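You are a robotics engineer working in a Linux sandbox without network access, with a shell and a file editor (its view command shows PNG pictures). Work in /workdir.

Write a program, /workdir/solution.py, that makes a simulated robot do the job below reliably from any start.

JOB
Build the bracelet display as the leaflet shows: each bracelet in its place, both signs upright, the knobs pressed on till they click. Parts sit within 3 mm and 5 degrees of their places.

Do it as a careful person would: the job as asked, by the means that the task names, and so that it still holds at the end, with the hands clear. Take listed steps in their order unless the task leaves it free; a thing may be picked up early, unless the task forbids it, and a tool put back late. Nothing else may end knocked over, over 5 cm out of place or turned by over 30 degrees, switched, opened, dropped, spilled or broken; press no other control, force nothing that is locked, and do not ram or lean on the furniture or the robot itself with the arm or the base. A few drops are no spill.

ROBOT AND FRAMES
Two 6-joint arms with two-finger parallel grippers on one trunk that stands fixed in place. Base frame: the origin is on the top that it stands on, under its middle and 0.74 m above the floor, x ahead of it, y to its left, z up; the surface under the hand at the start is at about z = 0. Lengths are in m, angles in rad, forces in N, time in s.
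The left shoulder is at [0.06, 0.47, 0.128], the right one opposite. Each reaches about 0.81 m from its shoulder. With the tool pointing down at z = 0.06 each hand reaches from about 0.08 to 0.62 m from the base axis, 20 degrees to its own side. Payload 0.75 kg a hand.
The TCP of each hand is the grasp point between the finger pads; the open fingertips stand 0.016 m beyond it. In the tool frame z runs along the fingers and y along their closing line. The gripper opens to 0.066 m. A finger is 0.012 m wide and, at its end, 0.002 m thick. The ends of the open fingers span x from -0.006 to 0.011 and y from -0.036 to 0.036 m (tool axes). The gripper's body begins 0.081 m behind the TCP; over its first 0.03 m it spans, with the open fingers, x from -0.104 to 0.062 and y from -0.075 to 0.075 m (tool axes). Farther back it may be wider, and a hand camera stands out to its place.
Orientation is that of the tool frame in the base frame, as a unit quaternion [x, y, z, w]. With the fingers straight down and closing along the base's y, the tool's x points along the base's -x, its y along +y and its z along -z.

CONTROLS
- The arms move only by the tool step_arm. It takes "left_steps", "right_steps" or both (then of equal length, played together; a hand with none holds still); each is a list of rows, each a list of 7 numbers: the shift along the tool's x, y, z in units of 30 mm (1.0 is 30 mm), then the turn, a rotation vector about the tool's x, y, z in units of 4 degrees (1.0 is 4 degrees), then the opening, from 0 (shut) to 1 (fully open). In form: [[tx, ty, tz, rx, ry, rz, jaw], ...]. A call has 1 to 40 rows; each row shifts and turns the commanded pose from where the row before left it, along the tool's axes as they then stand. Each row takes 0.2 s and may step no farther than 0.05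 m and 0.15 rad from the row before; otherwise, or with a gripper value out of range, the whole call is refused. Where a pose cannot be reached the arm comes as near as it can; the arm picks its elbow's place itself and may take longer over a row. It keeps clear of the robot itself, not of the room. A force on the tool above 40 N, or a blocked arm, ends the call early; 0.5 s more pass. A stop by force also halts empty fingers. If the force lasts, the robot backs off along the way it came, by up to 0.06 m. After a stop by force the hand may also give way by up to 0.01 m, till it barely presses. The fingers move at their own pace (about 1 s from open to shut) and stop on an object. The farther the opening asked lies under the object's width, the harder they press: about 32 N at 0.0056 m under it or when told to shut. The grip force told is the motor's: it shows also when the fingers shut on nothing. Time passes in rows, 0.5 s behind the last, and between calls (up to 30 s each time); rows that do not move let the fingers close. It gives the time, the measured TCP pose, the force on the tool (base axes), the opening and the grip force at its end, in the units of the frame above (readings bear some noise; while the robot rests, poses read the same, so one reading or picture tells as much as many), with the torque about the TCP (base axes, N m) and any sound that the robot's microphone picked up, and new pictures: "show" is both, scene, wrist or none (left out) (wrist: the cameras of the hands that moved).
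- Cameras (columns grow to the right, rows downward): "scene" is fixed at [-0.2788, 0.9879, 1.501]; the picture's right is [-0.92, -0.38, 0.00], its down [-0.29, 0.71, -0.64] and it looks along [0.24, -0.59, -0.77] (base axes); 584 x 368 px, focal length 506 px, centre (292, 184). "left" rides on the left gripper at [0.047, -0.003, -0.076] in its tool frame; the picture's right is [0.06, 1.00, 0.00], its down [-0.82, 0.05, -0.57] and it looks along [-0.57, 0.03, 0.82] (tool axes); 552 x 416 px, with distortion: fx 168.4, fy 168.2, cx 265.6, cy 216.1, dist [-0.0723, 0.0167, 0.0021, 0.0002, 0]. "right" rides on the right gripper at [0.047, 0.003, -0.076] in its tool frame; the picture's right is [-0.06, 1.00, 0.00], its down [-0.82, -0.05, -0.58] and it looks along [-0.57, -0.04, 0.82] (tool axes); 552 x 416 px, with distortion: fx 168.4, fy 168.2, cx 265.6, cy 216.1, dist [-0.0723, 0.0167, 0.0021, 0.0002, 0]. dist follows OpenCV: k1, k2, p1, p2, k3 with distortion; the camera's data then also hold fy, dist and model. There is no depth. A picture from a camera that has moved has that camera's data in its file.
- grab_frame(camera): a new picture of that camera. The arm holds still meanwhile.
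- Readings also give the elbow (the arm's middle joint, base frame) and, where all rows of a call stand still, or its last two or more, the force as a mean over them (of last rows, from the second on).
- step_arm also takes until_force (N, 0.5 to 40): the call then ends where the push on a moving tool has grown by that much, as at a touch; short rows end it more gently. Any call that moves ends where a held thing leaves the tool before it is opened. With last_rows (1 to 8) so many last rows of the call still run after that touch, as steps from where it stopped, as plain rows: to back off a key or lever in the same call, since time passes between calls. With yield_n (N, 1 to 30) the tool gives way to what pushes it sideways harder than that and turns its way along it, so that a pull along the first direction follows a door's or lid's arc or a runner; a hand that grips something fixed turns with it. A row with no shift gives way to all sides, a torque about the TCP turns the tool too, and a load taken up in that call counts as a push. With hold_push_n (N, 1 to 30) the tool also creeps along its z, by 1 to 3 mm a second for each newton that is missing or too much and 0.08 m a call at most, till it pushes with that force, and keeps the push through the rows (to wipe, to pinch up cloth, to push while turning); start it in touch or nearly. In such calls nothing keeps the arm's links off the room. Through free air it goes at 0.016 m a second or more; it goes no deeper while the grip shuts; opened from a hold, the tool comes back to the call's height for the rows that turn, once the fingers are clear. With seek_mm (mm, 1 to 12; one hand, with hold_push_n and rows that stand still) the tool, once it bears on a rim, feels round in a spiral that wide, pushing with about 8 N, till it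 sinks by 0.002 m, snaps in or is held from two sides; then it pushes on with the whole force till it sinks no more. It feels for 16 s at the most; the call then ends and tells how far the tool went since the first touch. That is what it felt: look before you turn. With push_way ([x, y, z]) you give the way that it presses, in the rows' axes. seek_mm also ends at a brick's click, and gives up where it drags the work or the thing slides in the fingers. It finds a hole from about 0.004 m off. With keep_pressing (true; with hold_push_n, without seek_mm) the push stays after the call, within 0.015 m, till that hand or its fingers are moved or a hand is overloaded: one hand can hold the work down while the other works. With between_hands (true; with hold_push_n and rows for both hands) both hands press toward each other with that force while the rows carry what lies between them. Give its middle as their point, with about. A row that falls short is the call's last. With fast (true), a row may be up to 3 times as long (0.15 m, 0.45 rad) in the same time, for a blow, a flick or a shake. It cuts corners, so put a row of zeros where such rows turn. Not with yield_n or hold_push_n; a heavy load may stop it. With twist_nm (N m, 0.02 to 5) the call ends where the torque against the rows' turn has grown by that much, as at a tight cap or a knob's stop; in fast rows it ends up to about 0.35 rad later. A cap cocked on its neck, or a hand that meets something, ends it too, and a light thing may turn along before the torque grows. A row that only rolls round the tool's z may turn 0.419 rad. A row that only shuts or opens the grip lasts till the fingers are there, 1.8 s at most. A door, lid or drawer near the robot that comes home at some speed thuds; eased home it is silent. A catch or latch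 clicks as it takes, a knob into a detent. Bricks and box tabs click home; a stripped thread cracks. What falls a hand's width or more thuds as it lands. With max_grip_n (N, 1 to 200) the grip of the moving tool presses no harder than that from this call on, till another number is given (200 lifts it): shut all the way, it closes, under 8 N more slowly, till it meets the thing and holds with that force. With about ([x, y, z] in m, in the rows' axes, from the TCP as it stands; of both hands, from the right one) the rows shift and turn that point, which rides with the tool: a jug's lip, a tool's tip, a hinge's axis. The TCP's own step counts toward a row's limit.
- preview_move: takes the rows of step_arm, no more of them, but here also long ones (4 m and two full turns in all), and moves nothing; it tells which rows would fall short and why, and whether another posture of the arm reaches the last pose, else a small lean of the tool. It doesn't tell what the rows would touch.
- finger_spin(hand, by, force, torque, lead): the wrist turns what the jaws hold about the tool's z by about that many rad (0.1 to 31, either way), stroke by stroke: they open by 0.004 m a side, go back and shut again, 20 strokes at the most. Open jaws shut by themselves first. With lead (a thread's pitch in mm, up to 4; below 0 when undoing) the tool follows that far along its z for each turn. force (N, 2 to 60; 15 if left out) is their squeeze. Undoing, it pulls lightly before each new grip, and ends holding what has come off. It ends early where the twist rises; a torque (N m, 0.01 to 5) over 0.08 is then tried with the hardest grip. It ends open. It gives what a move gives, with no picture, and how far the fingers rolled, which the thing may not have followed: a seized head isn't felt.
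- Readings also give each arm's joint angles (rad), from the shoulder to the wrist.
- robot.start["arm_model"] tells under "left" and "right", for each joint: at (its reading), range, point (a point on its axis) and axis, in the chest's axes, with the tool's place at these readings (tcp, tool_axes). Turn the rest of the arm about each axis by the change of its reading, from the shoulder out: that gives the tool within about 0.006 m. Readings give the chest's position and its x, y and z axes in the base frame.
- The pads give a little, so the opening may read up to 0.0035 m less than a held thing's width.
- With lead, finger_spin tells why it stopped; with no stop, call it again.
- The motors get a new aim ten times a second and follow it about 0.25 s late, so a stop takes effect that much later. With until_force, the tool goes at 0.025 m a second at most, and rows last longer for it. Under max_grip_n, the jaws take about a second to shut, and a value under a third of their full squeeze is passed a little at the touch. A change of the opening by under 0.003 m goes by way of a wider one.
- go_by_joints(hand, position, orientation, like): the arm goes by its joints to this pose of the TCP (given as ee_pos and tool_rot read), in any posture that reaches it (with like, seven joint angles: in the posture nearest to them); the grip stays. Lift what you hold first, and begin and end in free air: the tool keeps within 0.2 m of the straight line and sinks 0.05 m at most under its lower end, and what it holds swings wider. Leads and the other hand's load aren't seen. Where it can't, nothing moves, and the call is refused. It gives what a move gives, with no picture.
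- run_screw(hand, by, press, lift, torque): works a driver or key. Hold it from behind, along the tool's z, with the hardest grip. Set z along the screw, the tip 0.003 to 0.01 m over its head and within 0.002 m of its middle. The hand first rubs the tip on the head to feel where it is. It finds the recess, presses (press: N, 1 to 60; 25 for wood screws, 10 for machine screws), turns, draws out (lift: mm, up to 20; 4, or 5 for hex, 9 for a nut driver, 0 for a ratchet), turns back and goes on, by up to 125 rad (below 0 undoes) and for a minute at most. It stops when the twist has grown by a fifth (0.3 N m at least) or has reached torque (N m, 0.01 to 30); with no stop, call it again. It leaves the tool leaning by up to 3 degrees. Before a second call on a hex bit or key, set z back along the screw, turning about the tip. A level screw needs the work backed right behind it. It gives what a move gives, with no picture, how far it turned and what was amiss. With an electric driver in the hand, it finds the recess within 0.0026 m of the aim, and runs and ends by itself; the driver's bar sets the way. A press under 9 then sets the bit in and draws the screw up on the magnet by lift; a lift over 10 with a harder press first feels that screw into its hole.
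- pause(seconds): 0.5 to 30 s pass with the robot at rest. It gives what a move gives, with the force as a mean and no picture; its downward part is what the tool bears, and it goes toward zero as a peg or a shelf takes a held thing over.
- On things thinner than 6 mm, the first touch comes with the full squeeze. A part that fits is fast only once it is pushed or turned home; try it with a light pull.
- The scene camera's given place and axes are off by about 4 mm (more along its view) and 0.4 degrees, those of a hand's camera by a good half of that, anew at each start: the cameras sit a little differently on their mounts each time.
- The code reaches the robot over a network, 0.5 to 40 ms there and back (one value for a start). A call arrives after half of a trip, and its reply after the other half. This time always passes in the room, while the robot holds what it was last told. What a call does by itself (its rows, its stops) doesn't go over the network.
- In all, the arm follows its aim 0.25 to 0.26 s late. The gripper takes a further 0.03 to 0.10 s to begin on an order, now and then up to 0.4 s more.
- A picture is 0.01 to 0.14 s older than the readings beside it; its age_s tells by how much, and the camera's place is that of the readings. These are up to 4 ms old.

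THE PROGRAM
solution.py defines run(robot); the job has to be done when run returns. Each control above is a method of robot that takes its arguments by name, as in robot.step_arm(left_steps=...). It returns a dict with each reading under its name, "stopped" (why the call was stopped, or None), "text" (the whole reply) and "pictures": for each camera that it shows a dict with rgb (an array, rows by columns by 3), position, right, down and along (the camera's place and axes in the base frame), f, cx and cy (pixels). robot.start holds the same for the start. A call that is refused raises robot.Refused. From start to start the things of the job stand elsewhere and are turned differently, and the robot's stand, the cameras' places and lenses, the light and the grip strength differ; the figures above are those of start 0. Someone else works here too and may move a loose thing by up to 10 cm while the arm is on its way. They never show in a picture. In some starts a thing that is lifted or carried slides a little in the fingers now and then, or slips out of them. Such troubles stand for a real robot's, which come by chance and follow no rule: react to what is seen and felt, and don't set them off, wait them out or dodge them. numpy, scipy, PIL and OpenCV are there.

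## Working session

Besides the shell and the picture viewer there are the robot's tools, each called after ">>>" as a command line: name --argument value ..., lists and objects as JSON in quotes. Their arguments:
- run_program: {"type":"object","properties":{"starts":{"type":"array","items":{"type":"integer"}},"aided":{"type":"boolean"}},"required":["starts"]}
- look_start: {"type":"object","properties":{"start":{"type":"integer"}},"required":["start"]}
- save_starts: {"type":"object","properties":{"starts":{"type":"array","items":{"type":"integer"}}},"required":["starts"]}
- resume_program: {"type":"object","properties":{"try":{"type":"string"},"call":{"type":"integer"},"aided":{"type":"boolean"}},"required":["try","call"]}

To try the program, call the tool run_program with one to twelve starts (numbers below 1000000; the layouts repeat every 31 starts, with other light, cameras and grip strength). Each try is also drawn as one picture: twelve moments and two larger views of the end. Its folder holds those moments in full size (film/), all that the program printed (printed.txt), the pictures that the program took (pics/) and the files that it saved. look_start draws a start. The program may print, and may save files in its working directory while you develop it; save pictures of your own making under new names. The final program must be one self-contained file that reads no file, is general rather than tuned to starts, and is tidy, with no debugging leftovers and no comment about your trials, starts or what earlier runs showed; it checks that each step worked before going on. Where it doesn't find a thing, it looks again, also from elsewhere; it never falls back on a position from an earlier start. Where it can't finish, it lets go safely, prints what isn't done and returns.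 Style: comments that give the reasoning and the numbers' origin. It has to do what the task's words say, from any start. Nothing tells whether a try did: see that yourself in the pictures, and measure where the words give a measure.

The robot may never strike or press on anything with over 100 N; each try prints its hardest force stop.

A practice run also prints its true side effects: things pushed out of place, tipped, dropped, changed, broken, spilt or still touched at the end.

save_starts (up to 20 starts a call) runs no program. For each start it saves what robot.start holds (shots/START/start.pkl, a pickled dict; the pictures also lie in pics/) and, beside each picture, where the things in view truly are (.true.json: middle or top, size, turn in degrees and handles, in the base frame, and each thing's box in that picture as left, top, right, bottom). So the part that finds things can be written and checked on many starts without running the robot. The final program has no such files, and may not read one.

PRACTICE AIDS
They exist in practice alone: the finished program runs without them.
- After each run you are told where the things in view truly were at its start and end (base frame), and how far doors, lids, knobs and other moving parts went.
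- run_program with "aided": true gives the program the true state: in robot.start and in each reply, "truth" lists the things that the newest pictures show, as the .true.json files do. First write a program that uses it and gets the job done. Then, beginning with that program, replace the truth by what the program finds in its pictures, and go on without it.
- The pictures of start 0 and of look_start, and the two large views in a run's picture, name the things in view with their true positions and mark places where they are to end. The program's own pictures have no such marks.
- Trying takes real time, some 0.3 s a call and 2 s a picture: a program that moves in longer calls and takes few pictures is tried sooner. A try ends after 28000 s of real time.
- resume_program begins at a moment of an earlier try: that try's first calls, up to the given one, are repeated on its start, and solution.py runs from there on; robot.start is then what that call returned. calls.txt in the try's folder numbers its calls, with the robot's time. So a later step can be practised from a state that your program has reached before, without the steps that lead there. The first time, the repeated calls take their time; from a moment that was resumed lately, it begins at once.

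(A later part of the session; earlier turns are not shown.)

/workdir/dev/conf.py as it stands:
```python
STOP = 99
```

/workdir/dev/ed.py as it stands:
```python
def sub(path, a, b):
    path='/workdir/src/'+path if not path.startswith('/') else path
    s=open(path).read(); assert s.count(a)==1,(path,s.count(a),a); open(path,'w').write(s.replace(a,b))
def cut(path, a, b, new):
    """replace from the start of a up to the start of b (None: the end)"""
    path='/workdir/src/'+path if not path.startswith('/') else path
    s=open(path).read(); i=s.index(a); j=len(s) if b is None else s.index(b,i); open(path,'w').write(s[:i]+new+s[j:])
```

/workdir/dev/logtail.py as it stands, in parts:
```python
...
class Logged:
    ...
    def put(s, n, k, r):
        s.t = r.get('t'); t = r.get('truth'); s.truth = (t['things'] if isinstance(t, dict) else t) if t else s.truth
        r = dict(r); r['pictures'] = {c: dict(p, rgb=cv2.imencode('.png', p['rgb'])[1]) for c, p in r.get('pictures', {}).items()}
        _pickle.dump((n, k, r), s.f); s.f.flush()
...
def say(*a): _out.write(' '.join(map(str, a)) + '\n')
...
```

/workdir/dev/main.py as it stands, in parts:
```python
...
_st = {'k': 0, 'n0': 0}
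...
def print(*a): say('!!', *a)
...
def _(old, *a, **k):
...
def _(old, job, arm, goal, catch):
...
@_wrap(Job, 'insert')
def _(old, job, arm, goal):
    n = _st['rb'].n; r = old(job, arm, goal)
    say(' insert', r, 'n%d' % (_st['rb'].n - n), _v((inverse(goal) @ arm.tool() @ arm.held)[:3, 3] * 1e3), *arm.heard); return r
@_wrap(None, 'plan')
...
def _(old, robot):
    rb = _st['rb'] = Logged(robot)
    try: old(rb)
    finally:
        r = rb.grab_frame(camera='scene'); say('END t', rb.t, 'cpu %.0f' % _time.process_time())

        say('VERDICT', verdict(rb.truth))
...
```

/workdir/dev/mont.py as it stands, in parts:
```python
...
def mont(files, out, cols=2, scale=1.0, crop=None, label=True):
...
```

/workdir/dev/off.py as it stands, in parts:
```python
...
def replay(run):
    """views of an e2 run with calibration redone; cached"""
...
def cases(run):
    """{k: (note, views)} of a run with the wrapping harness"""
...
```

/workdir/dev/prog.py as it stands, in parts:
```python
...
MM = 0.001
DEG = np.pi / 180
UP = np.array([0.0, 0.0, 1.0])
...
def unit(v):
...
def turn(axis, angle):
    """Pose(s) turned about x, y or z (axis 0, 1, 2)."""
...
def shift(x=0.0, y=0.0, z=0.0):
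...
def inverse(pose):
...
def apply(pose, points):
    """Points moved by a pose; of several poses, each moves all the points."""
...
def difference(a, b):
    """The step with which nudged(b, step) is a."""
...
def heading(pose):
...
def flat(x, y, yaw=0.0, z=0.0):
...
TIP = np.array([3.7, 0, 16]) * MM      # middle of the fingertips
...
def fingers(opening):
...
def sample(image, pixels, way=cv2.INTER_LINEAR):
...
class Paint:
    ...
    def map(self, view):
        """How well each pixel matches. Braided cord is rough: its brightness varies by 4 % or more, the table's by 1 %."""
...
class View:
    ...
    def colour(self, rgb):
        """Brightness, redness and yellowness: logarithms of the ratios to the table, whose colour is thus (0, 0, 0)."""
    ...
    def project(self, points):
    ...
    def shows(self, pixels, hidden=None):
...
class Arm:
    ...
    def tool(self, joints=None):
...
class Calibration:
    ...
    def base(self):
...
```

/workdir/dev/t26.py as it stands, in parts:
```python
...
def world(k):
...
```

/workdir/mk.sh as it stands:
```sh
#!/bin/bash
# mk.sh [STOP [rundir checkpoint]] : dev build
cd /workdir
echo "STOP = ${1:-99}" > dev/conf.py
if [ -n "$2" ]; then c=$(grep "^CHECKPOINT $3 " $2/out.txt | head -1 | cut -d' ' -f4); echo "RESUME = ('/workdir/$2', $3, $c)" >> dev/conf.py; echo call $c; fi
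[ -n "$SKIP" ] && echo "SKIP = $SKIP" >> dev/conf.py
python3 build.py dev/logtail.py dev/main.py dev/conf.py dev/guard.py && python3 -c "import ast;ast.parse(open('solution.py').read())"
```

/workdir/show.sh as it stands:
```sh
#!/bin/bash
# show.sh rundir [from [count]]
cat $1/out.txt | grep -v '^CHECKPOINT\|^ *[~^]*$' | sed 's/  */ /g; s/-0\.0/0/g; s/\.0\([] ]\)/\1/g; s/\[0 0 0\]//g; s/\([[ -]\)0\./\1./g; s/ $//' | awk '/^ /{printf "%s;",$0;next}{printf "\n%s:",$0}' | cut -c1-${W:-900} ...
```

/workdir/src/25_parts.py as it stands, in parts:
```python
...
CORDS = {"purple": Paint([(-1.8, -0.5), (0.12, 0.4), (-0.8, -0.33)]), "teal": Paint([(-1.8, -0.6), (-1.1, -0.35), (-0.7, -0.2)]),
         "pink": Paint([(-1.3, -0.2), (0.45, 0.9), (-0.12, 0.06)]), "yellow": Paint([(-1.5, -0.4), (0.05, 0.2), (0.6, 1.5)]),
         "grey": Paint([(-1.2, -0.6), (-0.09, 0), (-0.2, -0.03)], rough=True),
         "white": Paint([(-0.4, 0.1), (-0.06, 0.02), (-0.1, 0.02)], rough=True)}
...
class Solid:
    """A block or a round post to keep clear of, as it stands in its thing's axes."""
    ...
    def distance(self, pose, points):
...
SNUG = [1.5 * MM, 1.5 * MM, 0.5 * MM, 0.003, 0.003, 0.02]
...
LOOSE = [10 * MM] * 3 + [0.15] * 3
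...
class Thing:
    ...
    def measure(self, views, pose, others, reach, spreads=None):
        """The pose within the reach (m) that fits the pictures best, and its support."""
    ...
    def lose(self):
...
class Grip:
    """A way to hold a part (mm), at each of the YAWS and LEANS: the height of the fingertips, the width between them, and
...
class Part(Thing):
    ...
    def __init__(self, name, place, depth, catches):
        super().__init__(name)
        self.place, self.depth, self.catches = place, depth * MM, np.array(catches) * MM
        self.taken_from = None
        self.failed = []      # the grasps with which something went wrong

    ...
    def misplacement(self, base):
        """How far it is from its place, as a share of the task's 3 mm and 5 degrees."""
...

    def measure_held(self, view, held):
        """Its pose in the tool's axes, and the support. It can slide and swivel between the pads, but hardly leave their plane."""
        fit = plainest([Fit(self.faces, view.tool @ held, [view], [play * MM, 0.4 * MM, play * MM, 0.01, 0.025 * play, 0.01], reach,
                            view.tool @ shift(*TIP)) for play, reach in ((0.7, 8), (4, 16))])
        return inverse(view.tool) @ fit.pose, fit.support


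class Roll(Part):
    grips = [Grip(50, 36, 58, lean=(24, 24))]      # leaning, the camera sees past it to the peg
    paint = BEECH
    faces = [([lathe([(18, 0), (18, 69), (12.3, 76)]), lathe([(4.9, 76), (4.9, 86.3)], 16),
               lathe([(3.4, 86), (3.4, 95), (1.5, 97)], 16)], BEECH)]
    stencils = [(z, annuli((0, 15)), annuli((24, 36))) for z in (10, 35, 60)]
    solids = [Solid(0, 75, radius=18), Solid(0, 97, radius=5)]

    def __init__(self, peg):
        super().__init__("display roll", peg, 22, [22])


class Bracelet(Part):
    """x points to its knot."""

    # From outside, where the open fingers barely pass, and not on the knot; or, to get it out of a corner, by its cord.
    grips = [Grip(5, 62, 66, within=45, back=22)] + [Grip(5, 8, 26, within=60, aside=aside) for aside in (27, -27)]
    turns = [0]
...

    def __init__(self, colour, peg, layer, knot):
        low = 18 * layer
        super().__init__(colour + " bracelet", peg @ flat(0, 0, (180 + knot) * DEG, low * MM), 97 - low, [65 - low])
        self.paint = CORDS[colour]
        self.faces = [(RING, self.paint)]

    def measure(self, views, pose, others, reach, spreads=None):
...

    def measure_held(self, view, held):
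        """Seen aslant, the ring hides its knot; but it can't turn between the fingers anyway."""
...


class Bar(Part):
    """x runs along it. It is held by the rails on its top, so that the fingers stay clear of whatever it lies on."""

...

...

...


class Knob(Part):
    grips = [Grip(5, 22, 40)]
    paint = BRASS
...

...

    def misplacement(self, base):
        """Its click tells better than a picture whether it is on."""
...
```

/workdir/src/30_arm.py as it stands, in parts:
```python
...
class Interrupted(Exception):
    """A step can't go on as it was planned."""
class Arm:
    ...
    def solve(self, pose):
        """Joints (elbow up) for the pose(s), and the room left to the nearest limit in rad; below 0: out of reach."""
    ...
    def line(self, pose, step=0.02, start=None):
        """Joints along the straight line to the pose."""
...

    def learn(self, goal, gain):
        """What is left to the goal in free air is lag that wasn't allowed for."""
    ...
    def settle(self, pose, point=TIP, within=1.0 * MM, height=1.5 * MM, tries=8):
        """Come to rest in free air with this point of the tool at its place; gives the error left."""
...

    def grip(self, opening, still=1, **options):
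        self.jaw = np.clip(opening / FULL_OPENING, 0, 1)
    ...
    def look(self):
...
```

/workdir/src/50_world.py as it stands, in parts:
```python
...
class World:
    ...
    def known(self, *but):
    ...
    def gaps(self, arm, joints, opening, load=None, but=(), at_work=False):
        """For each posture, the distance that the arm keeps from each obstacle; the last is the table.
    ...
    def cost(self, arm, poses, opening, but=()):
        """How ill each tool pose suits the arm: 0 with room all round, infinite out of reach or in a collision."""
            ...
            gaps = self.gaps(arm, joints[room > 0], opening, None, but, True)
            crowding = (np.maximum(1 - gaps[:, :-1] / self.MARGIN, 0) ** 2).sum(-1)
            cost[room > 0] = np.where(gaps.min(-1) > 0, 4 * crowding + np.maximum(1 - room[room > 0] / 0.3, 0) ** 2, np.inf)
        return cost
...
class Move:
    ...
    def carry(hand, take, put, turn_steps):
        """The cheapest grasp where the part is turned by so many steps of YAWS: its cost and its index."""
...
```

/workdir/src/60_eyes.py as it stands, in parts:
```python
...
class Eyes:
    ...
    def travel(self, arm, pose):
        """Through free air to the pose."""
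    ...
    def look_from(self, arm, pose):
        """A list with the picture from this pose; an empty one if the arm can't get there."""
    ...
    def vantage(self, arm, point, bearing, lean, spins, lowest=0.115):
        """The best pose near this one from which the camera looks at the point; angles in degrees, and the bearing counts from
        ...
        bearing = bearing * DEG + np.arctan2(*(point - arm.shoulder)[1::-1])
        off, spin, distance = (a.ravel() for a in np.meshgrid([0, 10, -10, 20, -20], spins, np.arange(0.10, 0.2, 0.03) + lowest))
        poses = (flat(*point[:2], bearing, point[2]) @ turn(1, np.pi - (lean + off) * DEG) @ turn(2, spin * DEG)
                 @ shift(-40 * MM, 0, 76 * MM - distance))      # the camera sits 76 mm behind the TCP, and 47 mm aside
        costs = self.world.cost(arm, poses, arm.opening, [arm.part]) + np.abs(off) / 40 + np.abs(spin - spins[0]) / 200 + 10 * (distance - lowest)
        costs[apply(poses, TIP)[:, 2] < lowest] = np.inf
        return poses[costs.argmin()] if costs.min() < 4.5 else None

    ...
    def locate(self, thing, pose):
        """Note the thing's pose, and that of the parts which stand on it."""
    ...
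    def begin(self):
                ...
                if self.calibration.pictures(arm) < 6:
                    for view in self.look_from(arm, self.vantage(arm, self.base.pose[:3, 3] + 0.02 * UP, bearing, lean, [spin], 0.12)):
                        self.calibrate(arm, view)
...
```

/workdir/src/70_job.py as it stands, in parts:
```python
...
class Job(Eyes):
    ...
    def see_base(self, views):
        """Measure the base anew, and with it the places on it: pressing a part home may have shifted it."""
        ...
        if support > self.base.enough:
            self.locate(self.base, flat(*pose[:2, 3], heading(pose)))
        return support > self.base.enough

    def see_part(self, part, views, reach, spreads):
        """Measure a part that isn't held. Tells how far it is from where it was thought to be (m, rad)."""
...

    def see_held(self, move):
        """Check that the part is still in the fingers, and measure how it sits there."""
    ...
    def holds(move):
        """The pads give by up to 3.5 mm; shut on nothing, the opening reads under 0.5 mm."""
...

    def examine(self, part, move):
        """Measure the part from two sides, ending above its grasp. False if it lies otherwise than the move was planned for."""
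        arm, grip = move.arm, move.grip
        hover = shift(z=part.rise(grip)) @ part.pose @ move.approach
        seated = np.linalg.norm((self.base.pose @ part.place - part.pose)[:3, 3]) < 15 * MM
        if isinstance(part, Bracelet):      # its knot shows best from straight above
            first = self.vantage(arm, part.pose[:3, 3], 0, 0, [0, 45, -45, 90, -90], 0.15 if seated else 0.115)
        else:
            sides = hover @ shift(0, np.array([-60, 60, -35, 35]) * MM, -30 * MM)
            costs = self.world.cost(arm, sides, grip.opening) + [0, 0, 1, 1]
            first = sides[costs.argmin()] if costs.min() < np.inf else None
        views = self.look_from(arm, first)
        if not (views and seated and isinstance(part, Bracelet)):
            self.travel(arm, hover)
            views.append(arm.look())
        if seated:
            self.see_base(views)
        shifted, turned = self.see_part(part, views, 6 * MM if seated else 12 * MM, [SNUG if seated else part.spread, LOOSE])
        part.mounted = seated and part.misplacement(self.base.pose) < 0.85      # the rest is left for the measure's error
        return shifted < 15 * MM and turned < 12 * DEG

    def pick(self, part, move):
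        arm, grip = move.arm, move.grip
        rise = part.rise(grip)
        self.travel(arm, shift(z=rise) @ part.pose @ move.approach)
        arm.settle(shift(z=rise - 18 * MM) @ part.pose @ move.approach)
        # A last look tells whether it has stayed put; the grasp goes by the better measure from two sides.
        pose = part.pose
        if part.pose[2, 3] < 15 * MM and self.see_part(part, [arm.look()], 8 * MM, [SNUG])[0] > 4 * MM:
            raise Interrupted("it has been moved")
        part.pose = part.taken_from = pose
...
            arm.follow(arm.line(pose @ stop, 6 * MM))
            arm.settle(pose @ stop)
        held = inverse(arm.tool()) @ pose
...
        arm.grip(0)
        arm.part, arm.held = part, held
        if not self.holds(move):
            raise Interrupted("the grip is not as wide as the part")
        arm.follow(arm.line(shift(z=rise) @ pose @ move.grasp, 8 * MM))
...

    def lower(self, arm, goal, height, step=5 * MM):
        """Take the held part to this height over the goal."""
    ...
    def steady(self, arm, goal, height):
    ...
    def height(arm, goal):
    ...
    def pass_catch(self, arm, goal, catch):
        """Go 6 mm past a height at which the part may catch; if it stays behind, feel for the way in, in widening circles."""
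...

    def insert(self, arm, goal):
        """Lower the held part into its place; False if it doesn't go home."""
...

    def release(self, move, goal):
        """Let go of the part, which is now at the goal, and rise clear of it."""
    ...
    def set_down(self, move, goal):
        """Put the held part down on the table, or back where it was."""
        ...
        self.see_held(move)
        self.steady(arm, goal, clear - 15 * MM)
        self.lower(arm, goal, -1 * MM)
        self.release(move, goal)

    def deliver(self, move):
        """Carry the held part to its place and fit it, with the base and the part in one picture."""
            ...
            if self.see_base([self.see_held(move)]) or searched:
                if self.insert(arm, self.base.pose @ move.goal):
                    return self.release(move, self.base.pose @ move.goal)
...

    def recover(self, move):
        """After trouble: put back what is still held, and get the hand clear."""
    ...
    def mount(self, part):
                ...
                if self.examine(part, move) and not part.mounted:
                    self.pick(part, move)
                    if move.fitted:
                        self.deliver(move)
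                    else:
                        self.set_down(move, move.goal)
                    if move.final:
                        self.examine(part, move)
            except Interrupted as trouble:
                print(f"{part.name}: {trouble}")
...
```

View /workdir/tmp/a.png

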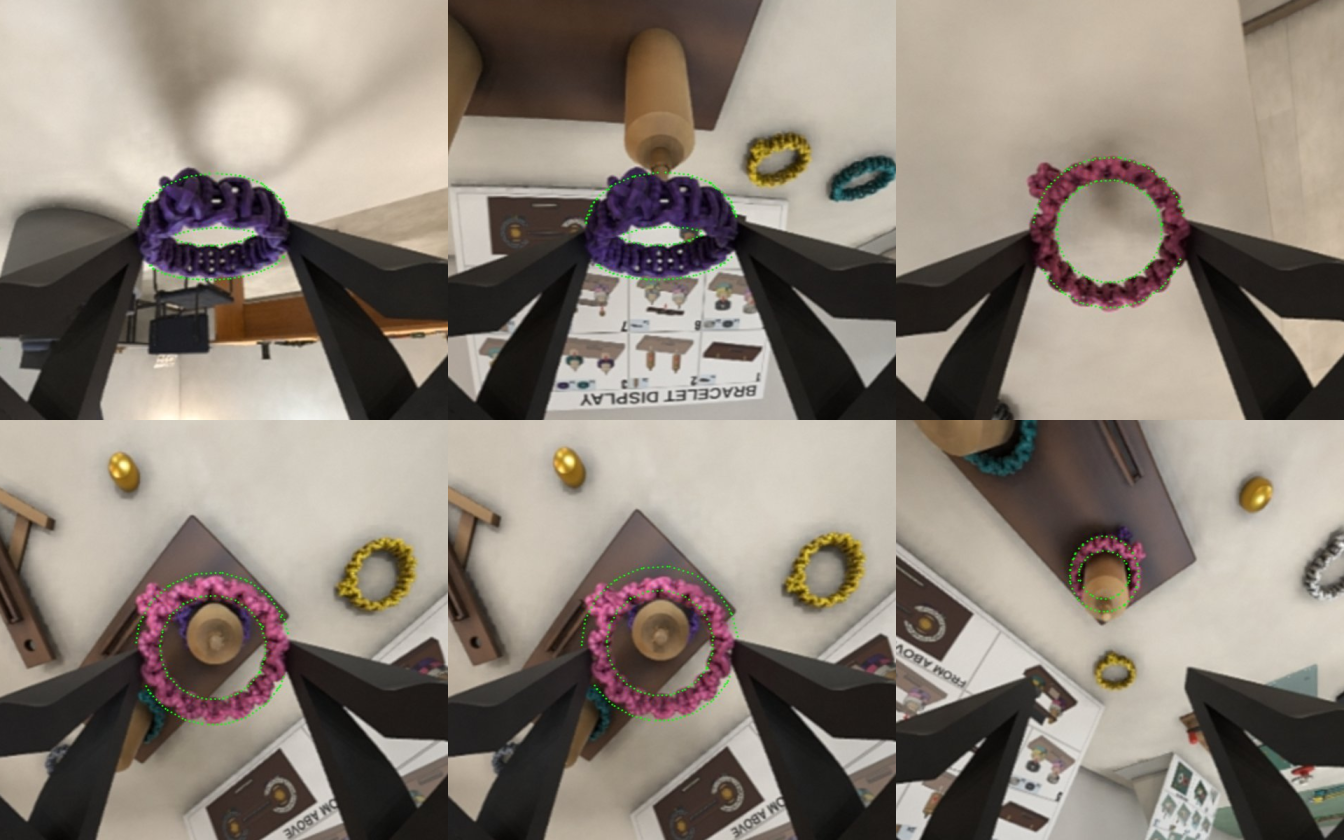

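```bash
cd /workdir && cat > dev/t29.py <<'E'
from off import *
class Pattern:
    def __init__(self, view, held):
        around, section = (a.ravel() for a in np.meshgrid(np.arange(0, 360, 2.5) * DEG, np.arange(-45, 226, 18) * DEG))
        outwards = np.c_[np.cos(around), np.sin(around), 0 * around]
        points = (outwards * (27 + 3.5 * np.cos(section))[:, None] + (9 + 8 * np.sin(section))[:, None] * UP) * MM
        normals = unit(outwards * 2 * np.cos(section)[:, None] + np.sin(section)[:, None] * UP)
        pixels = view.project(apply(view.tool @ held, points))
        keep = view.shows(pixels) & ((normals * unit(apply(inverse(view.tool @ held), view.pose[:3, 3]) - points)).sum(1) > 0.5)
        self.points = points[keep]
        self.values = self.read(self.relief(view), view, held[None])[0]
    @staticmethod
    def relief(view):
        bright = view.colour(view.rgb)[..., 0]
        return cv2.GaussianBlur(bright, (0, 0), 0.8) - cv2.GaussianBlur(bright, (0, 0), 3)
    def read(self, relief, view, helds):
        values = sample(relief, view.project(apply(view.tool @ helds, self.points)))
        return unit(values - values.mean(1, keepdims=True))
    def follow(self, view, held):
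        relief=self.relief(view)
        for step, count in ((1.5, 8), (0.5, 3)):
            x, z = (a.ravel() * step * MM for a in np.meshgrid(*[np.arange(-count, count + 1)] * 2))
            best=[]
            for swivel in np.arange(-2, 3) * 3 * step * DEG:
                helds = shift(x, 0, z) @ shift(*TIP) @ turn(1, swivel) @ shift(*-TIP) @ held
                scores = self.read(relief, view, helds) @ self.values - 0.002*(np.hypot(x,z)/MM+abs(swivel)/DEG)
                best.append((scores.max(), helds[scores.argmax()]))
            score, held = max(best, key=lambda item: item[0])
        return held, score
C=cases('runs/020_start0')
for ks in ((18,19),(25,26),(32,33),(39,40),(43,44),(50,51,53,55,57),(63,64)):
    n,V=C[ks[0]]; P=Pattern(V[0],n['held']); held=n['held']
    for k in ks[1:]:
        v=C[k][1][0]; t=time.time(); h,s=P.follow(v,held); d=difference(h,n['held'])
        print(k,len(P.points),'%.2f'%s,'tool',d[:3]*1e3,d[4]/DEG,'world',v.tool[:3,:3]@d[:3]*1e3,'%.1fs'%(time.time()-t)); held=h
E
python3 dev/t29.py
```

```text
19 671 0.83 tool [0. 0. 0.] 0.0 world [0. 0. 0.] 0.3s
26 672 0.99 tool [0. 0. 0.] 0.0 world [0. 0. 0.] 0.3s
33 671 0.97 tool [0. 0. 0.] 0.0 world [0. 0. 0.] 0.3s
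40 683 0.71 tool [-0.87  0.    4.55] -4.5 world [ 0.76  0.39 -4.55] 0.3s
44 673 0.96 tool [0. 0. 0.] 0.0 world [0. 0. 0.] 0.3s
51 637 0.67 tool [-1.39  0.    5.39] -4.5 world [ 0.2  -0.13 -5.56] 0.3s
53 637 0.68 tool [-1.39  0.    5.39] -4.5 world [ 0.14 -0.19 -5.56] 0.3s
55 637 0.68 tool [-1.39  0.    5.39] -4.5 world [ 0.2  -0.22 -5.56] 0.3s
57 637 0.64 tool [-1.42  0.    9.51] -1.4999999999999984 world [-0.39  0.43 -9.6 ] 0.3s
64 650 0.86 tool [0. 0. 0.] 0.0 world [0. 0. 0.] 0.3s
```

```bash
cd /workdir && cat >> src/22_ringfit.py <<'E'


class Braid:
    """The pattern of a bracelet in the fingers. Its outline can't tell a slide towards the camera from one across; this can."""

    def __init__(self, view, held):
        around, section = (a.ravel() for a in np.meshgrid(np.arange(0, 360, 2.5) * DEG, np.arange(-45, 226, 18) * DEG))
        outwards, across, up = np.c_[np.cos(around), np.sin(around), 0 * around], np.cos(section)[:, None], np.sin(section)[:, None] * UP
        points, pose = (outwards * (27 + 3.5 * across) + 9 * UP + 8 * up) * MM, view.tool @ held
        facing = (unit(2 * outwards * across + up) * unit(apply(inverse(pose), view.pose[:3, 3]) - points)).sum(1) > 0.5
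        self.points = points[facing & view.shows(view.project(apply(pose, points)))]
        self.pattern = self.read(view, held[None])[0]

    def read(self, view, helds):
        """The fine light and shade at the points, for each pose in the tool's axes."""
        bright = view.colour(view.rgb)[..., 0]
        values = sample(cv2.GaussianBlur(bright, (0, 0), 0.8) - cv2.GaussianBlur(bright, (0, 0), 3),
                        view.project(apply(view.tool @ helds, self.points)))
        return unit(values - values.mean(1, keepdims=True))

    def follow(self, view, held):
        """The pose, slid and swivelled between the pads, in which the pattern shows best; and its correlation."""
        for step, count in ((1.5, 8), (0.5, 3)):      # mm
            x, z = (a.ravel() * step for a in np.meshgrid(*[np.arange(-count, count + 1)] * 2))
            best = []
            for swivel in np.arange(-2, 3) * 3 * step:
                helds = shift(x * MM, 0, z * MM) @ shift(*TIP) @ turn(1, swivel * DEG) @ shift(*-TIP) @ held
                scores = self.read(view, helds) @ self.pattern - 0.002 * (np.hypot(x, z) + abs(swivel))
                best.append((scores.max(), helds[scores.argmax()]))
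            score, held = max(best, key=lambda item: item[0])
        return held, score
E
cd dev && python3 - <<'E'
from ed import *
p='25_parts.py'
cut(p,'''    def measure_held(self, view, held):
        """Seen aslant''','class Bar(Part)','''    def measure_held(self, view, held):
        if self.braid is None:      # the first picture is taken before it is lifted
            self.braid = Braid(view, held)
            return held, 1.0
        return self.braid.follow(view, held)


''')
sub(p,'''        self.paint = CORDS[colour]
''','''        self.paint, self.braid = CORDS[colour], None
''')
sub(p,"Grip(5, 62, 66, within=45, back=22)] + [Grip(5, 8,","Grip(4, 62, 66, within=45, back=22)] + [Grip(4, 8,")
sub(p,"grips = [Grip(5, 22, 40)]","grips = [Grip(4, 22, 40)]")
sub(p,"    solids = [Solid(0, 75, radius=18), Solid(0, 97, radius=5)]\n","""    solids = [Solid(0, 75, radius=18), Solid(0, 97, radius=5)]

    def hull(self):
        return self.faces[0][0]
""")
sub(p,'''        self.taken_from = None
''','''        self.taken_from, self.times_fitted = None, 0
''')
p='30_arm.py'
cut(p,'    def learn(self','    def grip(self','''    def settle(self, pose, point=TIP, within=1.0 * MM):
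        """Come to rest with this point of the tool at its place; gives the error left.

        What is left in free air is lag that wasn't allowed for, and is learnt; an error that stays large is a touch.
        """
        goal, before = self.solve(pose)[0], self.learnt.copy()
        for attempt in range(9):
            error = apply(self.tool(), point) - apply(pose, point)
            askew = np.linalg.norm(difference(self.tool(), pose)[3:])
            if attempt > 1 and np.linalg.norm(error) > 5 * MM:
                self.learnt = before
                break
            if attempt == 8 or (np.hypot(*error[:2]) < within and abs(error[2]) < 1.5 * MM and askew < 0.7 * DEG):
                break
            if attempt:
                rows = (self.way < 0).astype(int), np.arange(6)
                self.learnt[rows] = np.clip(self.learnt[rows] + 0.6 * (goal - self.joints), -0.02, 0.02)
            self.follow([goal])
        return error

''')
p='50_world.py'
sub(p,'''            crowding = (np.maximum(1 - gaps[:, :-1] / self.MARGIN, 0) ** 2).sum(-1)
            cost[room > 0] = np.where(gaps.min(-1) > 0, 4 * crowding + np''','''            crowding = sum(weight * (np.maximum(1 - gaps[:, :-1] / near, 0) ** 2).sum(-1) for weight, near in ((4, self.MARGIN), (10, 8 * MM)))
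            cost[room > 0] = np.where(gaps.min(-1) > 0, crowding + np''')
p='60_eyes.py'
sub(p,"np.arange(0.10, 0.2, 0.03) + lowest))","np.arange(0.10, 0.2, 0.03) + lowest - point[2]))")
sub(p,"np.abs(off) / 40 + np.abs(spin - spins[0]) / 200 + 10 * (distance - lowest)","np.abs(off) / 20 + np.abs(spin - spins[0]) / 200 + 10 * (distance - distance.min())")
sub(p,"costs.min() < 4.5","costs.min() < 4")
sub(p,"bearing, lean, [spin], 0.12)","bearing, lean, [spin], 0.14)")
p='70_job.py'
sub(p,"self.locate(self.base, flat(*pose[:2, 3], heading(pose)))","self.locate(self.base, flat(*pose[:2, 3], heading(pose), pose[2, 3]))")
cut(p,'    def see_part(','    def see_held(','''    def seated(self, part):
        return np.linalg.norm((self.base.pose @ part.place - part.pose)[:3, 3]) < 15 * MM

    def see_part(self, part, views, reach, spreads):
        """Measure a part that isn't held. Tells how far it is from where it was thought to be (m, rad)."""
        others = [other for other in self.world.known(part) if not isinstance(other, (Base, Holder))]
        if self.seated(part):      # all else lies under it
            others = [other for other in others if isinstance(part, Bracelet) and isinstance(other, Roll)]
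        pose, support = part.measure(views, part.pose, others, reach, spreads)
        if support < part.enough:
            part.lose()
            raise Interrupted("it isn't where it was")
        change, part.pose = difference(pose, part.pose), pose
        return np.linalg.norm(change[:3]), np.linalg.norm(change[3:])

''')
cut(p,'    def examine(','    def lower(','''    def examine(self, part, move):
        """Measure the part from two sides. False if it lies otherwise than the move was planned for."""
        arm, grip, point, seated = move.arm, move.grip, part.pose[:3, 3], self.seated(part)
        hover = shift(z=part.rise(grip)) @ part.pose @ move.approach
        if not isinstance(part, Bracelet):
            sides = hover @ shift(0, np.array([-60, 60, -35, 35]) * MM, -30 * MM)
            costs = self.world.cost(arm, sides, grip.opening) + [0, 0, 1, 1]
            poses = [sides[costs.argmin()] if costs.min() < np.inf else None, hover]
        elif seated:      # the roll hides its far half
            poses = [self.vantage(arm, point, side, 20, [side, side + 45, side - 45], 0.14) for side in (70, -70)]
        else:             # its knot shows best from straight above
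            poses = [self.vantage(arm, point, 0, 0, [0, 45, -45, 90, -90]), hover]
        views = [view for pose in poses for view in self.look_from(arm, pose)] or self.look_from(arm, hover)
        if not views:
            raise Interrupted("no clear view of it")
        if seated:
            self.see_base(views)
        shifted, turned = self.see_part(part, views, 6 * MM if seated else 12 * MM, [SNUG if seated else part.spread, LOOSE])
        # Nothing but the hand centres a bracelet, so a third of the allowance is left for the measure's error, at first.
        part.mounted = seated and part.misplacement(self.base.pose) < (0.67 if isinstance(part, Bracelet) and part.times_fitted < 3 else 1)
        return shifted < 15 * MM and turned < 12 * DEG

    def take(self, part, move):
        """Go down round the part, and shut the fingers on it."""
        arm, grip, pose = move.arm, move.grip, part.pose
        rise = part.rise(grip)
        self.travel(arm, shift(z=rise) @ pose @ move.approach)
        arm.settle(shift(z=rise - 18 * MM) @ pose @ move.approach)
        # A last look tells whether things have stayed put; the grasp goes by the better measure from two sides.
        if pose[2, 3] > 15 * MM:
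            pose = inverse(self.base.pose) @ pose
            self.see_base([arm.look()])
            pose = self.base.pose @ pose
        elif self.see_part(part, [arm.look()], 8 * MM, [SNUG])[0] > 4 * MM:
            raise Interrupted("it has been moved")
        part.pose = part.taken_from = pose
        for stop in (move.approach, move.grasp) if grip.back else (move.grasp,):
            arm.follow(arm.line(pose @ stop, 6 * MM))
            if np.linalg.norm(arm.settle(pose @ stop)) > 5 * MM:
                raise Interrupted("the fingers are held up")
        held = inverse(arm.tool()) @ pose
        held[1, 3] -= apply(held @ move.grasp, TIP)[1]      # the fingers centre it
        arm.grip(0)
        arm.part, arm.held = part, held
        if isinstance(part, Bracelet):
            part.braid = None
            self.see_held(move)
        elif not self.holds(move):
            raise Interrupted("the grip is not as wide as the part")

''')
cut(p,'    def insert(','    def release(','''    def insert(self, move, goal):
        """Lower the held part into its place; False if it doesn't go home."""
        arm, part = move.arm, move.arm.part
        arm.heard.clear()
        self.steady(arm, goal, part.depth + 4 * MM)
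        if not all(self.pass_catch(arm, goal, catch) for catch in part.catches):
            return False
        if isinstance(part, Bracelet):
            self.lower(arm, goal, 14 * MM, 8 * MM)
            self.see_held(move)
            self.lay(arm, goal)
            return True
        self.lower(arm, goal, -1 * MM)
        if isinstance(part, Knob):      # the soft arm presses with about 1 N for each mm
            for beyond in np.arange(4, 25, 4) * MM:
                if not any("snap" in sound or "click" in sound for sound in arm.heard):
                    self.lower(arm, goal, -beyond)
            part.clicked = any("snap" in sound or "click" in sound for sound in arm.heard)
            self.lower(arm, goal, 0)
            return part.clicked
        return self.height(arm, goal) < 6 * MM

    def lay(self, arm, goal):
        """Set the held part down where nothing guides it."""
        self.lower(arm, goal, 4 * MM)
        self.steady(arm, goal, 4 * MM)
        self.lower(arm, goal, -1 * MM)

''')
sub(p,'''        self.steady(arm, goal, clear - 15 * MM)
        self.lower(arm, goal, -1 * MM)
''','''        self.steady(arm, goal, clear - 10 * MM)
        self.lay(arm, goal)
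''')
sub(p,"self.insert(arm, self.base.pose @ move.goal)","self.insert(move, self.base.pose @ move.goal)")
sub(p,'''                    self.pick(part, move)
                    if move.fitted:
                        self.deliver(move)
                    else:
                        self.set_down(move, move.goal)
                    if move.final:
                        self.examine(part, move)
''','''                    self.take(part, move)
                    self.carry(part, move)
                    if move.final:
                        part.times_fitted += 1
                        self.examine(part, move)
''')
sub(p,'''    def recover(self, move):''','''    def carry(self, part, move):
        arm = move.arm
        if move.final and isinstance(part, Bracelet) and self.seated(part):      # it is only to be set right
            self.lower(arm, part.pose, 5 * MM)
            self.lay(arm, self.base.pose @ move.goal)
            return self.release(move, self.base.pose @ move.goal)
        self.lower(arm, part.pose, part.rise(move.grip), 8 * MM)
        self.see_held(move)
        if move.fitted:
            self.deliver(move)
        else:
            self.set_down(move, move.goal)

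    def recover(self, move):''')
sub('/workdir/dev/main.py','''def _(old, job, arm, goal):
    n = _st['rb'].n; r = old(job, arm, goal)
    say(' insert\'''','''def _(old, job, move, goal):
    arm = move.arm; n = _st['rb'].n; r = old(job, move, goal)
    say(' insert\'''')
sub('/workdir/dev/main.py',"say('END t', rb.t,","say('END t', _st.get('t'),")
sub('/workdir/dev/main.py',"        r = rb.grab_frame(camera='scene');","        _st['t'] = rb.t; r = rb.grab_frame(camera='scene');")
E
cd .. && grep "^CHECKPOINT" runs/020_start0/out.txt && ./mk.sh 99 runs/020_start0 2
```

```text
CHECKPOINT 0 call 36 t None cpu 24
CHECKPOINT 1 call 68 t None cpu 27
CHECKPOINT 2 call 99 t None cpu 29
CHECKPOINT 3 call 189 t None cpu 35
CHECKPOINT 4 call 257 t None cpu 44
call 99
```

```bash
cd /workdir && sed -i "s/s.t = r.get('t'); t = r.get/s.t = r.get('t') or getattr(s, 't', 0); t = r.get/" dev/logtail.py && ./mk.sh 99 runs/020_start0 2
```

```text
call 99
```

>>> resume_program --try "020_start0" --call 99 --aided true

```text
start 0: the program ran to its end; ended at 1099 s after 780 calls; force stops 0; side effects: none; picture: runs/021_start0/film.png
truly, at the start (base frame, m): display base middle [0.36, -0.08, 0.022], turned -90.0 degrees; display roll middle [0.28, 0.149, 0.049], turned 65.0 degrees; display roll middle [0.48, -0.207, 0.049], turned -15.0 degrees; purple bracelet middle [0.018, -0.137, 0.009], turned -16.0 degrees; teal bracelet middle [0.471, 0.236, 0.009], turned -14.0 degrees; pink bracelet middle [0.482, -0.449, 0.009], turned 26.0 degrees; yellow bracelet middle [0.455, 0.115, 0.009], turned -117.0 degrees; white bracelet middle [0.174, 0.138, 0.009], turned -90.0 degrees; grey bracelet middle [0.36, -0.272, 0.009], turned 23.0 degrees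; top bar middle [0.2, -0.119, 0.019], turned 149.0 degrees; header sign middle [0.211, -0.382, 0.035], turned -115.0 degrees; price sign middle [0.156, -0.357, 0.03], turned -115.0 degrees; brass knob middle [0.354, 0.223, 0.011], turned -119.0 degrees; brass knob middle [0.237, 0.022, 0.011], turned 61.0 degrees; bar rest middle [0.193, -0.1, 0.006], turned -78.0 degrees; hand crank middle [0.404, 0.32, 0.031], turned -180.0 degrees
truly, at the end (base frame, m): display base middle [0.36, -0.084, 0.022], turned -91.0 degrees; display roll middle [0.375, -0.022, 0.071], turned 95.0 degrees; display roll middle [0.373, -0.147, 0.071], turned -27.0 degrees; purple bracelet middle [0.374, -0.022, 0.031], turned -156.0 degrees; teal bracelet middle [0.371, -0.145, 0.031], turned 156.0 degrees; pink bracelet middle [0.375, -0.023, 0.049], turned 178.0 degrees; yellow bracelet middle [0.371, -0.15, 0.049], turned -178.0 degrees; white bracelet middle [0.372, -0.021, 0.067], turned 155.0 degrees; grey bracelet middle [0.372, -0.146, 0.067], turned -156.0 degrees; top bar middle [0.374, -0.085, 0.11], turned 89.0 degrees; header sign middle [0.211, -0.382, 0.035], turned -115.0 degrees; price sign middle [0.374, -0.086, 0.13], turned 89.0 degrees; brass knob middle [0.375, -0.022, 0.122], turned -61.0 degrees; brass knob middle [0.373, -0.147, 0.121], turned 72.0 degrees; cover plate middle [0.26, 0.397, 0.013], turned -90.0 degrees; cord hook middle [0.39, 0.475, 0.029], turned -90.0 degrees
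```

```bash
cd /workdir; W=1100 ./show.sh runs/021_start0 1 40
```

```text
purple c99 r g0 y180 l24 $2.2: look#1 .93 [1.7 -2.9 0][0 0 -1.3] T[-2.9 1.8 0]y0 k62; last#2 .84 [1 -.1 0][0 0 .1] T[-4 1.9 0]y-0 k11; held#3 1.00 w62.6  T[-2.8 2.3 .2]y0; held#4 .96 w62.6  T[-2.4 2.7 .9]y-0; held#5 .78 w62.6 [.5 0 -.5] T[.9 .4 -1.2]y0t1; base#6 .99 [1 .9 .8][0 0 .1]; catch65 n1 [-.1 .9 58.5]; held#7 .38 w62.6 [-1.1 0 1.1][0 -1.5 0] T[.4 1.1 .1]y0t1; insert True n9 [.5 -.4 .7]; base#8 .73 [1 .1 1.4][.2 .2 0]; look#9 .94 [.8 1.5 0][0 0 -.1] T[1.2 .1 1.4]y0 k76;
teal c137 l g0 y225 l0 $4.7 relay[140 20]: look#10 .92 [.7 -1.2 0][0 0 2.4] T[.6 4.2 2.2]y0 k81; last#11 .89 [.2 .8 0][0 0 .6] T[.4 3.4 2.2]y-0 k58; held#12 1.00 w61  T[1.3 4.1 2.1]y0; held#13 .93 w61  T[1.7 4.1 2.7]y1; held#14 .68 w60.4 [-.8 0 5.4][0 -4.5 0] T[.7 -2.5 6.8]y0t1;
teal c171 r g0 y315 l24 $2.2: look#15 .95 [-.4 -3 0][0 0 -1.6] T[.8 .8 2.2]y2 k49; last#16 .88 [.4 -1.6 0][0 0 7.4] T[.5 2.9 2.2]y-5 k2; held#17 1.00 w60.7  T[1 1.8 2.3]y1; held#18 .91 w60.7  T[.6 1.7 2.1]y1; held#19 .88 w60.7  T[3.6 .2 2]y1; base#20 .85 [-2.8 -.2 -.4][.1 0 -.4]; catch65 n1 [.2 1 57.9]; held#21 .39 w60.7  T[-.4 -.2 .8]y1; insert True n6 [-.5 -.1 -1]; base#22 .84 [.9 -.1 .8][-.3 0 0]; look#23 .95 [1.3 -.6 0][0 0 3.2] T[.9 .1 .8]y-2 k51;
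pink c208 r g0 y135 l-12 $1.4: look#24 .92 [-.3 2.5 0][0 0 .9] T[-1.3 -3.4 2.6]y-1 k82; last#25 .84 [-.3 .1 0][0 0 .5] T[-1.1 -3.5 2.6]y-1 k69; held#26 1.00 w60.6  T[-1.2 -2.4 2.4]y-1; held#27 .91 w60.6  T[-1.3 -2.9 3.2]y-1; held#28 .67 w60.7 [1 0 2] T[1.4 -2.1 2.6]y0t1; base#29 .97 [0 1 -.1]; catch47 n1 [1.8 1.2 35.3]; held#30 .44 w60.7 [-.2 0 -.5][0 -1.5 0] T[1.6 -.6 1.7]y-0t1; insert True n11 [-1.2 .5 -1.4]; base#31 .90 [.7 -.5 .6][.2 -.2 .3]; look#32 .91 [2 -1.6 0][0 0 .3] T[.8 .2 .6]y-0 k60;
pink c245 l g0 y135 l24 $1.9: base#33 .68 [-.2 -4.3 .5][.3 .3 .1]; look#34 .94 [-.8 -3.8 0][0 0 -.1] T[1.3 -.4 1.1]y0 k10;
yellow c251 l g0 y45 l12 $3.3 relay[140 20]: look#35 .88 [.9 -.5 0][0 0 .7] T[.3 0 3.6]y1 k49; last#36 .86 [.3 .5 0][0 0 -4.3] T[.2 -.7 3.6]y5 k11; held#37 1.00 w60.8  T[-.4 -.6 3.5]y2; held#38 .90 w60.8  T[.5 -.7 4.1]y1; held#39 .82 w60.8 [0 0 -.5] T[0 -4.8 6.6]y1;
yellow c286 r g0 y225 l0 $0.6: look#40 .89 [.8 -2 0][0 0 .6] T[-.6 -2.2 3.6]y1 k83; last#41 .83 [-.2 -.8 0][0 0 -.4] T[-.5 -1.4 3.6]y1 k59; held#42 1.00 w60.5  T[-1 -3.7 3.3]y1; held#43 .86 w60.5  T[-.7 -3.4 3.4]y0; held#44 .83 w60.5  T[1.6 -4.5 3.2]y1; base#45 .80 [-.6 -2.6 -.2][.1 0 -.2]; settle [-.9 .5 -.5]; catch47 n1 [.5 -1 41.5]; held#46 .52 w60.5  T[0 -6.8 2.4]y0; settle [-.9 -.8 .4]; insert True n21 [.8 .6 -.7]; base#47 .74 [-.3 -3.5 -.5][-.1 .3 -.4]; look#48 .74 [-.4 -1.8 0][0 0 .7] T[.1 -6.7 -.5]y1 k72;
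white c334 l g0 y150 l12 $1.1: look#49 .82 [.8 5.1 0][0 0 155.6] T[1 -8.1 2.9]y-2 k34;
white c340 l g0 y150 l24 $1.1: look#50 .80 [.5 -2 0][0 0 -.6] T[.6 -6.2 2.9]y-2 k42; last#51 .48 [-.4 -1.6 0][0 0 -5.2] T[1.2 -4.6 2.9]y4 k14;
!! white bracelet: it isn't where it was:
!! find white bracelet [166.9 144.5 0] T[1.6 -8.2 2.9]y-2:
white c357 l g0 y150 l24 $1.1: look#52 .81 [.4 -2 0][0 0 -.7] T[1.1 -6.2 2.9]y-1 k50; last#53 .49 [-.2 -2.2 0][0 0 -3.9] T[1.6 -4 2.9]y3 k25;
!! white bracelet: it isn't where it was:
!! find white bracelet [166.5 144.5 0] T[1.9 -8.2 2.9]y-2:
white c373 l g0 y150 l24 $1.1: look#54 .80 [.9 -1.8 0][0 0 -3.5] T[1.2 -6.4 2.9]y1 k44; last#55 .53 [-.9 -3 0][0 0 -2.9] T[2.3 -3.4 2.9]y4 k25; held#56 1.00 w62.6  T[1.1 -6.3 2.2]y1; held#57 .93 w62.6  T[1.4 -6.4 3.5]y1t1; held#58 .79 w62.7 [.5 0 -.5] T[2.2 -7.8 1.9]y2t1; base#59 .99 [-.2 6.3 -1.4][-.1 0 .3]; catch29 n1 [-.5 -1.2 22]; held#60 .58 w62.7 [-.6 0 0][0 -1.5 0] T[1.4 -2 -.5]y1; insert True n12 [-.5 .8 .2]; base#61 .65 [-.4 -3.1 .7][0 -.2 .2]; look#62 .73 [1.7 -4.3 0][0 0 3.3] T[-1 -2.1 .7]y-1 k24;
white c408 r g0 y225 l12 $2: base#63 .96 [1.2 5.4 1][.1 -.2 -.3]; look#64 .61 [1.3 2.3 0][0 0 -1.1] T[-.9 1 1.7]y-0 k5; base#65 .98 [-.2 -1.1 -1.6][.1 0 0]; held#66 1.00 w62.7  T[1.3 -.2 .8]y-9t1; base#67 .96 [.3 1 1.2][.2 -.1 0]; look#68 .69 [-1.4 .2 0][0 0 -6.6] T[.8 -.1 1.2]y-0 k32;
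white c438 r g0 y225 l12 $2.1: base#69 .91 [-.4 .2 .5][0 -.1 0]; look#70 .70 [-.6 .6 0][0 0 -.4] T[1 -.5 1.7]y-0 k30; base#71 .98 [.6 -.7 -1.4][.1 .1 .1]; held#72 1.00 w60.7  T[1.3 .2 1.8]y-0; settle [-1.2 -.8 -1.7]; base#73 .98 [-.3 .6 .9][.1 -.2 -.1]; look#74 .70 [-.1 1.6 0][0 0 .5] T[1.1 -.5 .9]y-1 k36;
grey c470 r g0 y225 l0 $0.4: look#75 .91 [0 .9 0][0 0 -.8] T[-.6 -.6 2.8]y0 k85; last#76 .76 [.6 0 0][0 0 .5] T[-1.2 -.7 2.8]y-0 k51; held#77 1.00 w60.6  T[.3 .6 4]y-0; held#78 .94 w60.6  T[.3 .8 4]y-0; held#79 .73 w60.6 [0 0 .5] T[1.1 .8 4.5]y-0; base#80 .86 [-.5 -.6 -.2][0 0 -.1]; catch29 n1 [.5 -1 21.1]; held#81 .55 w60.6 [0 0 -.5] T[.7 -.2 3.6]y-0t1; insert True n12 [-.8 .5 -2.2]; base#82 .77 [-.1 -.2 .2][-.1 .2 -.2]; look#83 .81 [.8 .2 0][0 0 1.6] T[0 .1 .2]y-2 k62;
top c508 r g0 y180 l0 $0.2: look#84 .79 [1 -2.6 2.5][-6.8 5.6 -1.5] T[-2.4 3.2 3.2]y-1t8; last#85 .77 [-.8 0 .3][.1 .1 -.1] T[-1.6 3.2 2.9]y-1t8; held#86 .85 w11.9 [.8 0 -1][.1 .3 -.1] T[-1.3 2.8 1.4]y-1t10; held#87 .58 w11.9 [.2 0 -.3][0 .1 0] T[-.4 -1.4 1]y-1; base#88 1.00 [0 .3 -1][-.1 -.1 .1]; catch19 n2 [1 -.4 14.9]; catch9 n1 [.5 .4 3.7]; insert True n8 [.4 .3 .4]; base#89 .86 [.7 .9 .3][-.1 -.2 0]; look#90 .58 [-.2 .9 -.8][-.1 .1 0] T[-.1 0 1.6]y-1;
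brass c540 l g0 y45 l-24 $0.6: look#91 .92 [.2 -1.1 -1][0 0 .4] T[3.6 3.8 3.9]; last#92 .86 [.4 .3 -.4] T[3.3 3.5 4.3]; settle [.8 -1.3 2.1]; held#93 .64 w20.5 [-2.7 .3 7.8][.1 .5 0] T[4.1 3.6 11.6]t1; held#94 .75 w20.5 [-2.9 .6 4.6][0 1.1 0] T[2.9 3.5 18.3]t1; base#95 .95 [-1.3 -2.8 -.8][0 0 .1]; catch10 n1 [1.8 2 -.1]; insert True n12 [-.5 .5 -.5] snap; base#96 .87 [0 -.3 .1][.1 0 0]; look#97 .62 [-3.3 -3.2 -8.9][-7.2 8.4 -4.3] T[1.7 2.7 9.7];
brass c582 r g0 y270 l-12 $0.1: look#98 .97 [-.5 1 -2][.1 3.2 -6.3] T[-.7 -1.2 4.2]; last#99 .87 [.2 -.5 -.1][0 0 .2] T[-.9 -.6 4.3]; settle [.6 1.4 2.1]; held#100 .80 w20.6 [-.7 0 -.3][-.2 -.1 0] T[-1.2 -.4 4.1]t1; held#101 .83 w20.6 [-1.1 -.6 .9][.1 -4 .1] T[0 -2 6.3]t2; base#102 1.00 [-.2 0 -.5][-.1 0 -.3]; settle [-1.2 0 -7]; catch10 n1 [1.6 1.6 4.2]; insert False n12 [1 -.2 -4.3]; held#103 .86 w19.7 [-1.4 .3 0][-.1 -1 0] T[0 -.7 15.1]t11; base#104 1.00 [-.1 1.9 -.1][-.1 -.1 .1]; catch10 n1 [1.5 .5 1.3]; insert False n12 [.1 1 -4.6]; held#105 .84 w19.5 [-.2 .2 .3][-.1 -.4 0] T[-.1 .9 15.3]t10; base#106 1.00 [-.1 .7 .1][-.1 0 0]; settle [-1 1.1 -.7]; catch10 n1 [.6 -1.3 5]; insert False n17 [1.2 -1 -1.8]; held#107 .85 w19.3 [0 .1 .1][0 -.1 0] T[-.7 1.5 15.7]t10; base#108 1.00 [.3 -.5 -.3][-.1 0 .1]; catch10 n1 [.3 -.1 4.2]; insert False n16 [1.3 -.5 -1.7];
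!! brass knob: it doesn't go into its place: held#109 .91 w19.3 [-1.3 -.2 2.4][0 1.5 0] T[.6 3.7 17.6]t11;
brass c686 r g0 y225 l-12 $0.1: look#110 .95 [.3 4.1 .2][0 -.1 -1.8] T[-.9 2 3.3]; last#111 .74 [.8 -.4 -.5][0 0 .1] T[-1.7 2.4 3.8]; held#112 .80 w20.6 [.1 0 -.2][0 .2 0] T[-.9 1.8 3.2]; held#113 .88 w20.6 [-1.2 -.2 1.7][.2 -.5 0] T[-.5 .7 5.4]t3; base#114 1.00 [-.2 -.3 .1][-.1 0 0]; catch10 n1 [1.6 -.6 5.5]; insert False n15 [1.5 1.6 -2]; held#115 .96 w20 [-1.6 -.3 -.6][.1 -1 .1] T[1 3.4 7.7]t18; base#116 1.00 [.3 -2.2 .1][-.1 0 -.4]; catch10 n1 [1.2 -.4 4]; insert False n11 [-.2 2 -1.8]; held#117 .92 w20 [0 -.1 0][.1 0 .1] T[1.6 1 8]t17; base#118 1.00 [-.2 0 0][-.1 0 .1]; catch10 n1 [-.7 .3 4.2]; insert False n12 [-1 1.3 -.7]; held#119 .99 w20 [0 -.1 0][.2 0 .1] T[.3 .9 7.9]t17; base#120 1.00 [.2 .1 0][-.1 0 0]; catch10 n1 [.2 .7 3.4]; insert False n11 [0 1.6 -2.1];
!! brass knob: it doesn't go into its place: held#121 .98 w20 [-1.3 .1 -.3][.1 -7.9 0] T[.2 1.4 7]t19;
brass c781 r g0 y285 l-12 $0.1: look#122 .98 [-.3 -1.6 -.4][-.8 -6.4 -1.8] T[-1.5 .8 3.9]; last#123 .88 [-.1 0 -.1][0 0 .2] T[-1.4 .8 4]; settle [.8 1.4 2.3]; held#124 .82 w20.9 [-.4 -.2 -.8][.1 .5 0] T[-2.2 .2 4.2]t3; held#125 .75 w20.9 [-.1 -.4 0][-.1 -.1 0] T[.3 -.6 4.3]t2; base#126 .99 [0 0 .2]; settle [-.2 .9 -6]; catch10 n1 [-2.4 -.7 3.6]; insert True n8 [.3 .9 1.3] snap; base#127 .98 [-.2 0 0][0 -.1 -.1]; look#128 .83 [1.6 -1.1 -4][-10.5 -7.6 5.8] T[-.3 -1.5 4.8];
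price c819 r g1 y180 l-24 $3.2 relay[14 0]: look#129 .73 [.8 -2.6 -5.7][-.1 .3 .1] T[-.7 2.4 7.4]y0; last#130 .94 [-.7 -.6 .1] T[-.1 3 7.3]y0; held#131 .82 w1.7 [.9 0 0][-.4 -.2 -.1] T[-.2 2.5 7.5]y-0t1; held#132 .94 w1.7 [0 -.2 0][0 .1 .2] T[.4 -1.9 6.1]y1t1; base#133 1.00 [-.1 .9 .2]; catch7 n1 [0 -1.2 -.1]; insert True n10 [-.2 -.2 -1.8];
price c853 r g0 y90 l-12 $0.2: look#134 .00  T[0 -1.8 0]y0;
!! price sign: it isn't where it was:
!! find sign holder [176.7 -369.3 -.8] T[-.1 .8 2.5]y0:
price c871 r g1 y180 l-24 $3.3 relay[14 0]: look#135 .55 [-5.5 -5.7 -19.1][7.8 -3.8 .5] T[223.9 281.3 121.5]y24;
!! Giving up: no grasp of the price sign is in reach and clear.:
!! Not done: price sign, header sign:
END t 1098.7 cpu 65:
VERDICT disp .3/0/0/0 disp .8/0/0/0 purp 2.2/0/0/0 teal .8/0/2/0 pink 3.0/0/-1/0 yell 3.8/0/3/0 whit .4/0/1/0 grey 2.3/0/0/0 top .8/0/0/0 bras .3/2/0/0 bras .8/0/-0/0 pric 58.6/88/0/0 head 339.5/-100/-24/0:
```

```bash
cd /workdir && cat > dev/ov.py <<'E'
# python3 dev/ov.py run cols scale k[:half] ... : montage of overlays (crop with x0,y0,x1,y1 as env CROP)
import sys,os,glob,cv2; sys.path.insert(0,'/workdir/dev')
from mont import mont
run=glob.glob('/workdir/runs/%s*'%sys.argv[1])[0]; ims=[]
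x0,y0,x1,y1=map(int,os.environ.get('CROP','0,0,1104,700').split(','))
for k in sys.argv[4:]:
    k,_,h=k.partition(':'); im=cv2.imread(glob.glob('%s/o%03d*'%(run,int(k)))[0])
    for i in ([int(h)] if h else range(im.shape[1]//1104)):
        c=im[y0:y1,i*1104+x0:i*1104+x1].copy(); cv2.putText(c,k,(5,30),0,1,(0,0,255),2); ims.append(c)
mont(ims,'/workdir/tmp/a.png',int(sys.argv[2]),float(sys.argv[3]))
E
CROP=100,0,1004,560 python3 dev/ov.py 021 3 .58 33 45 47 59
```

```text
(no output)
```

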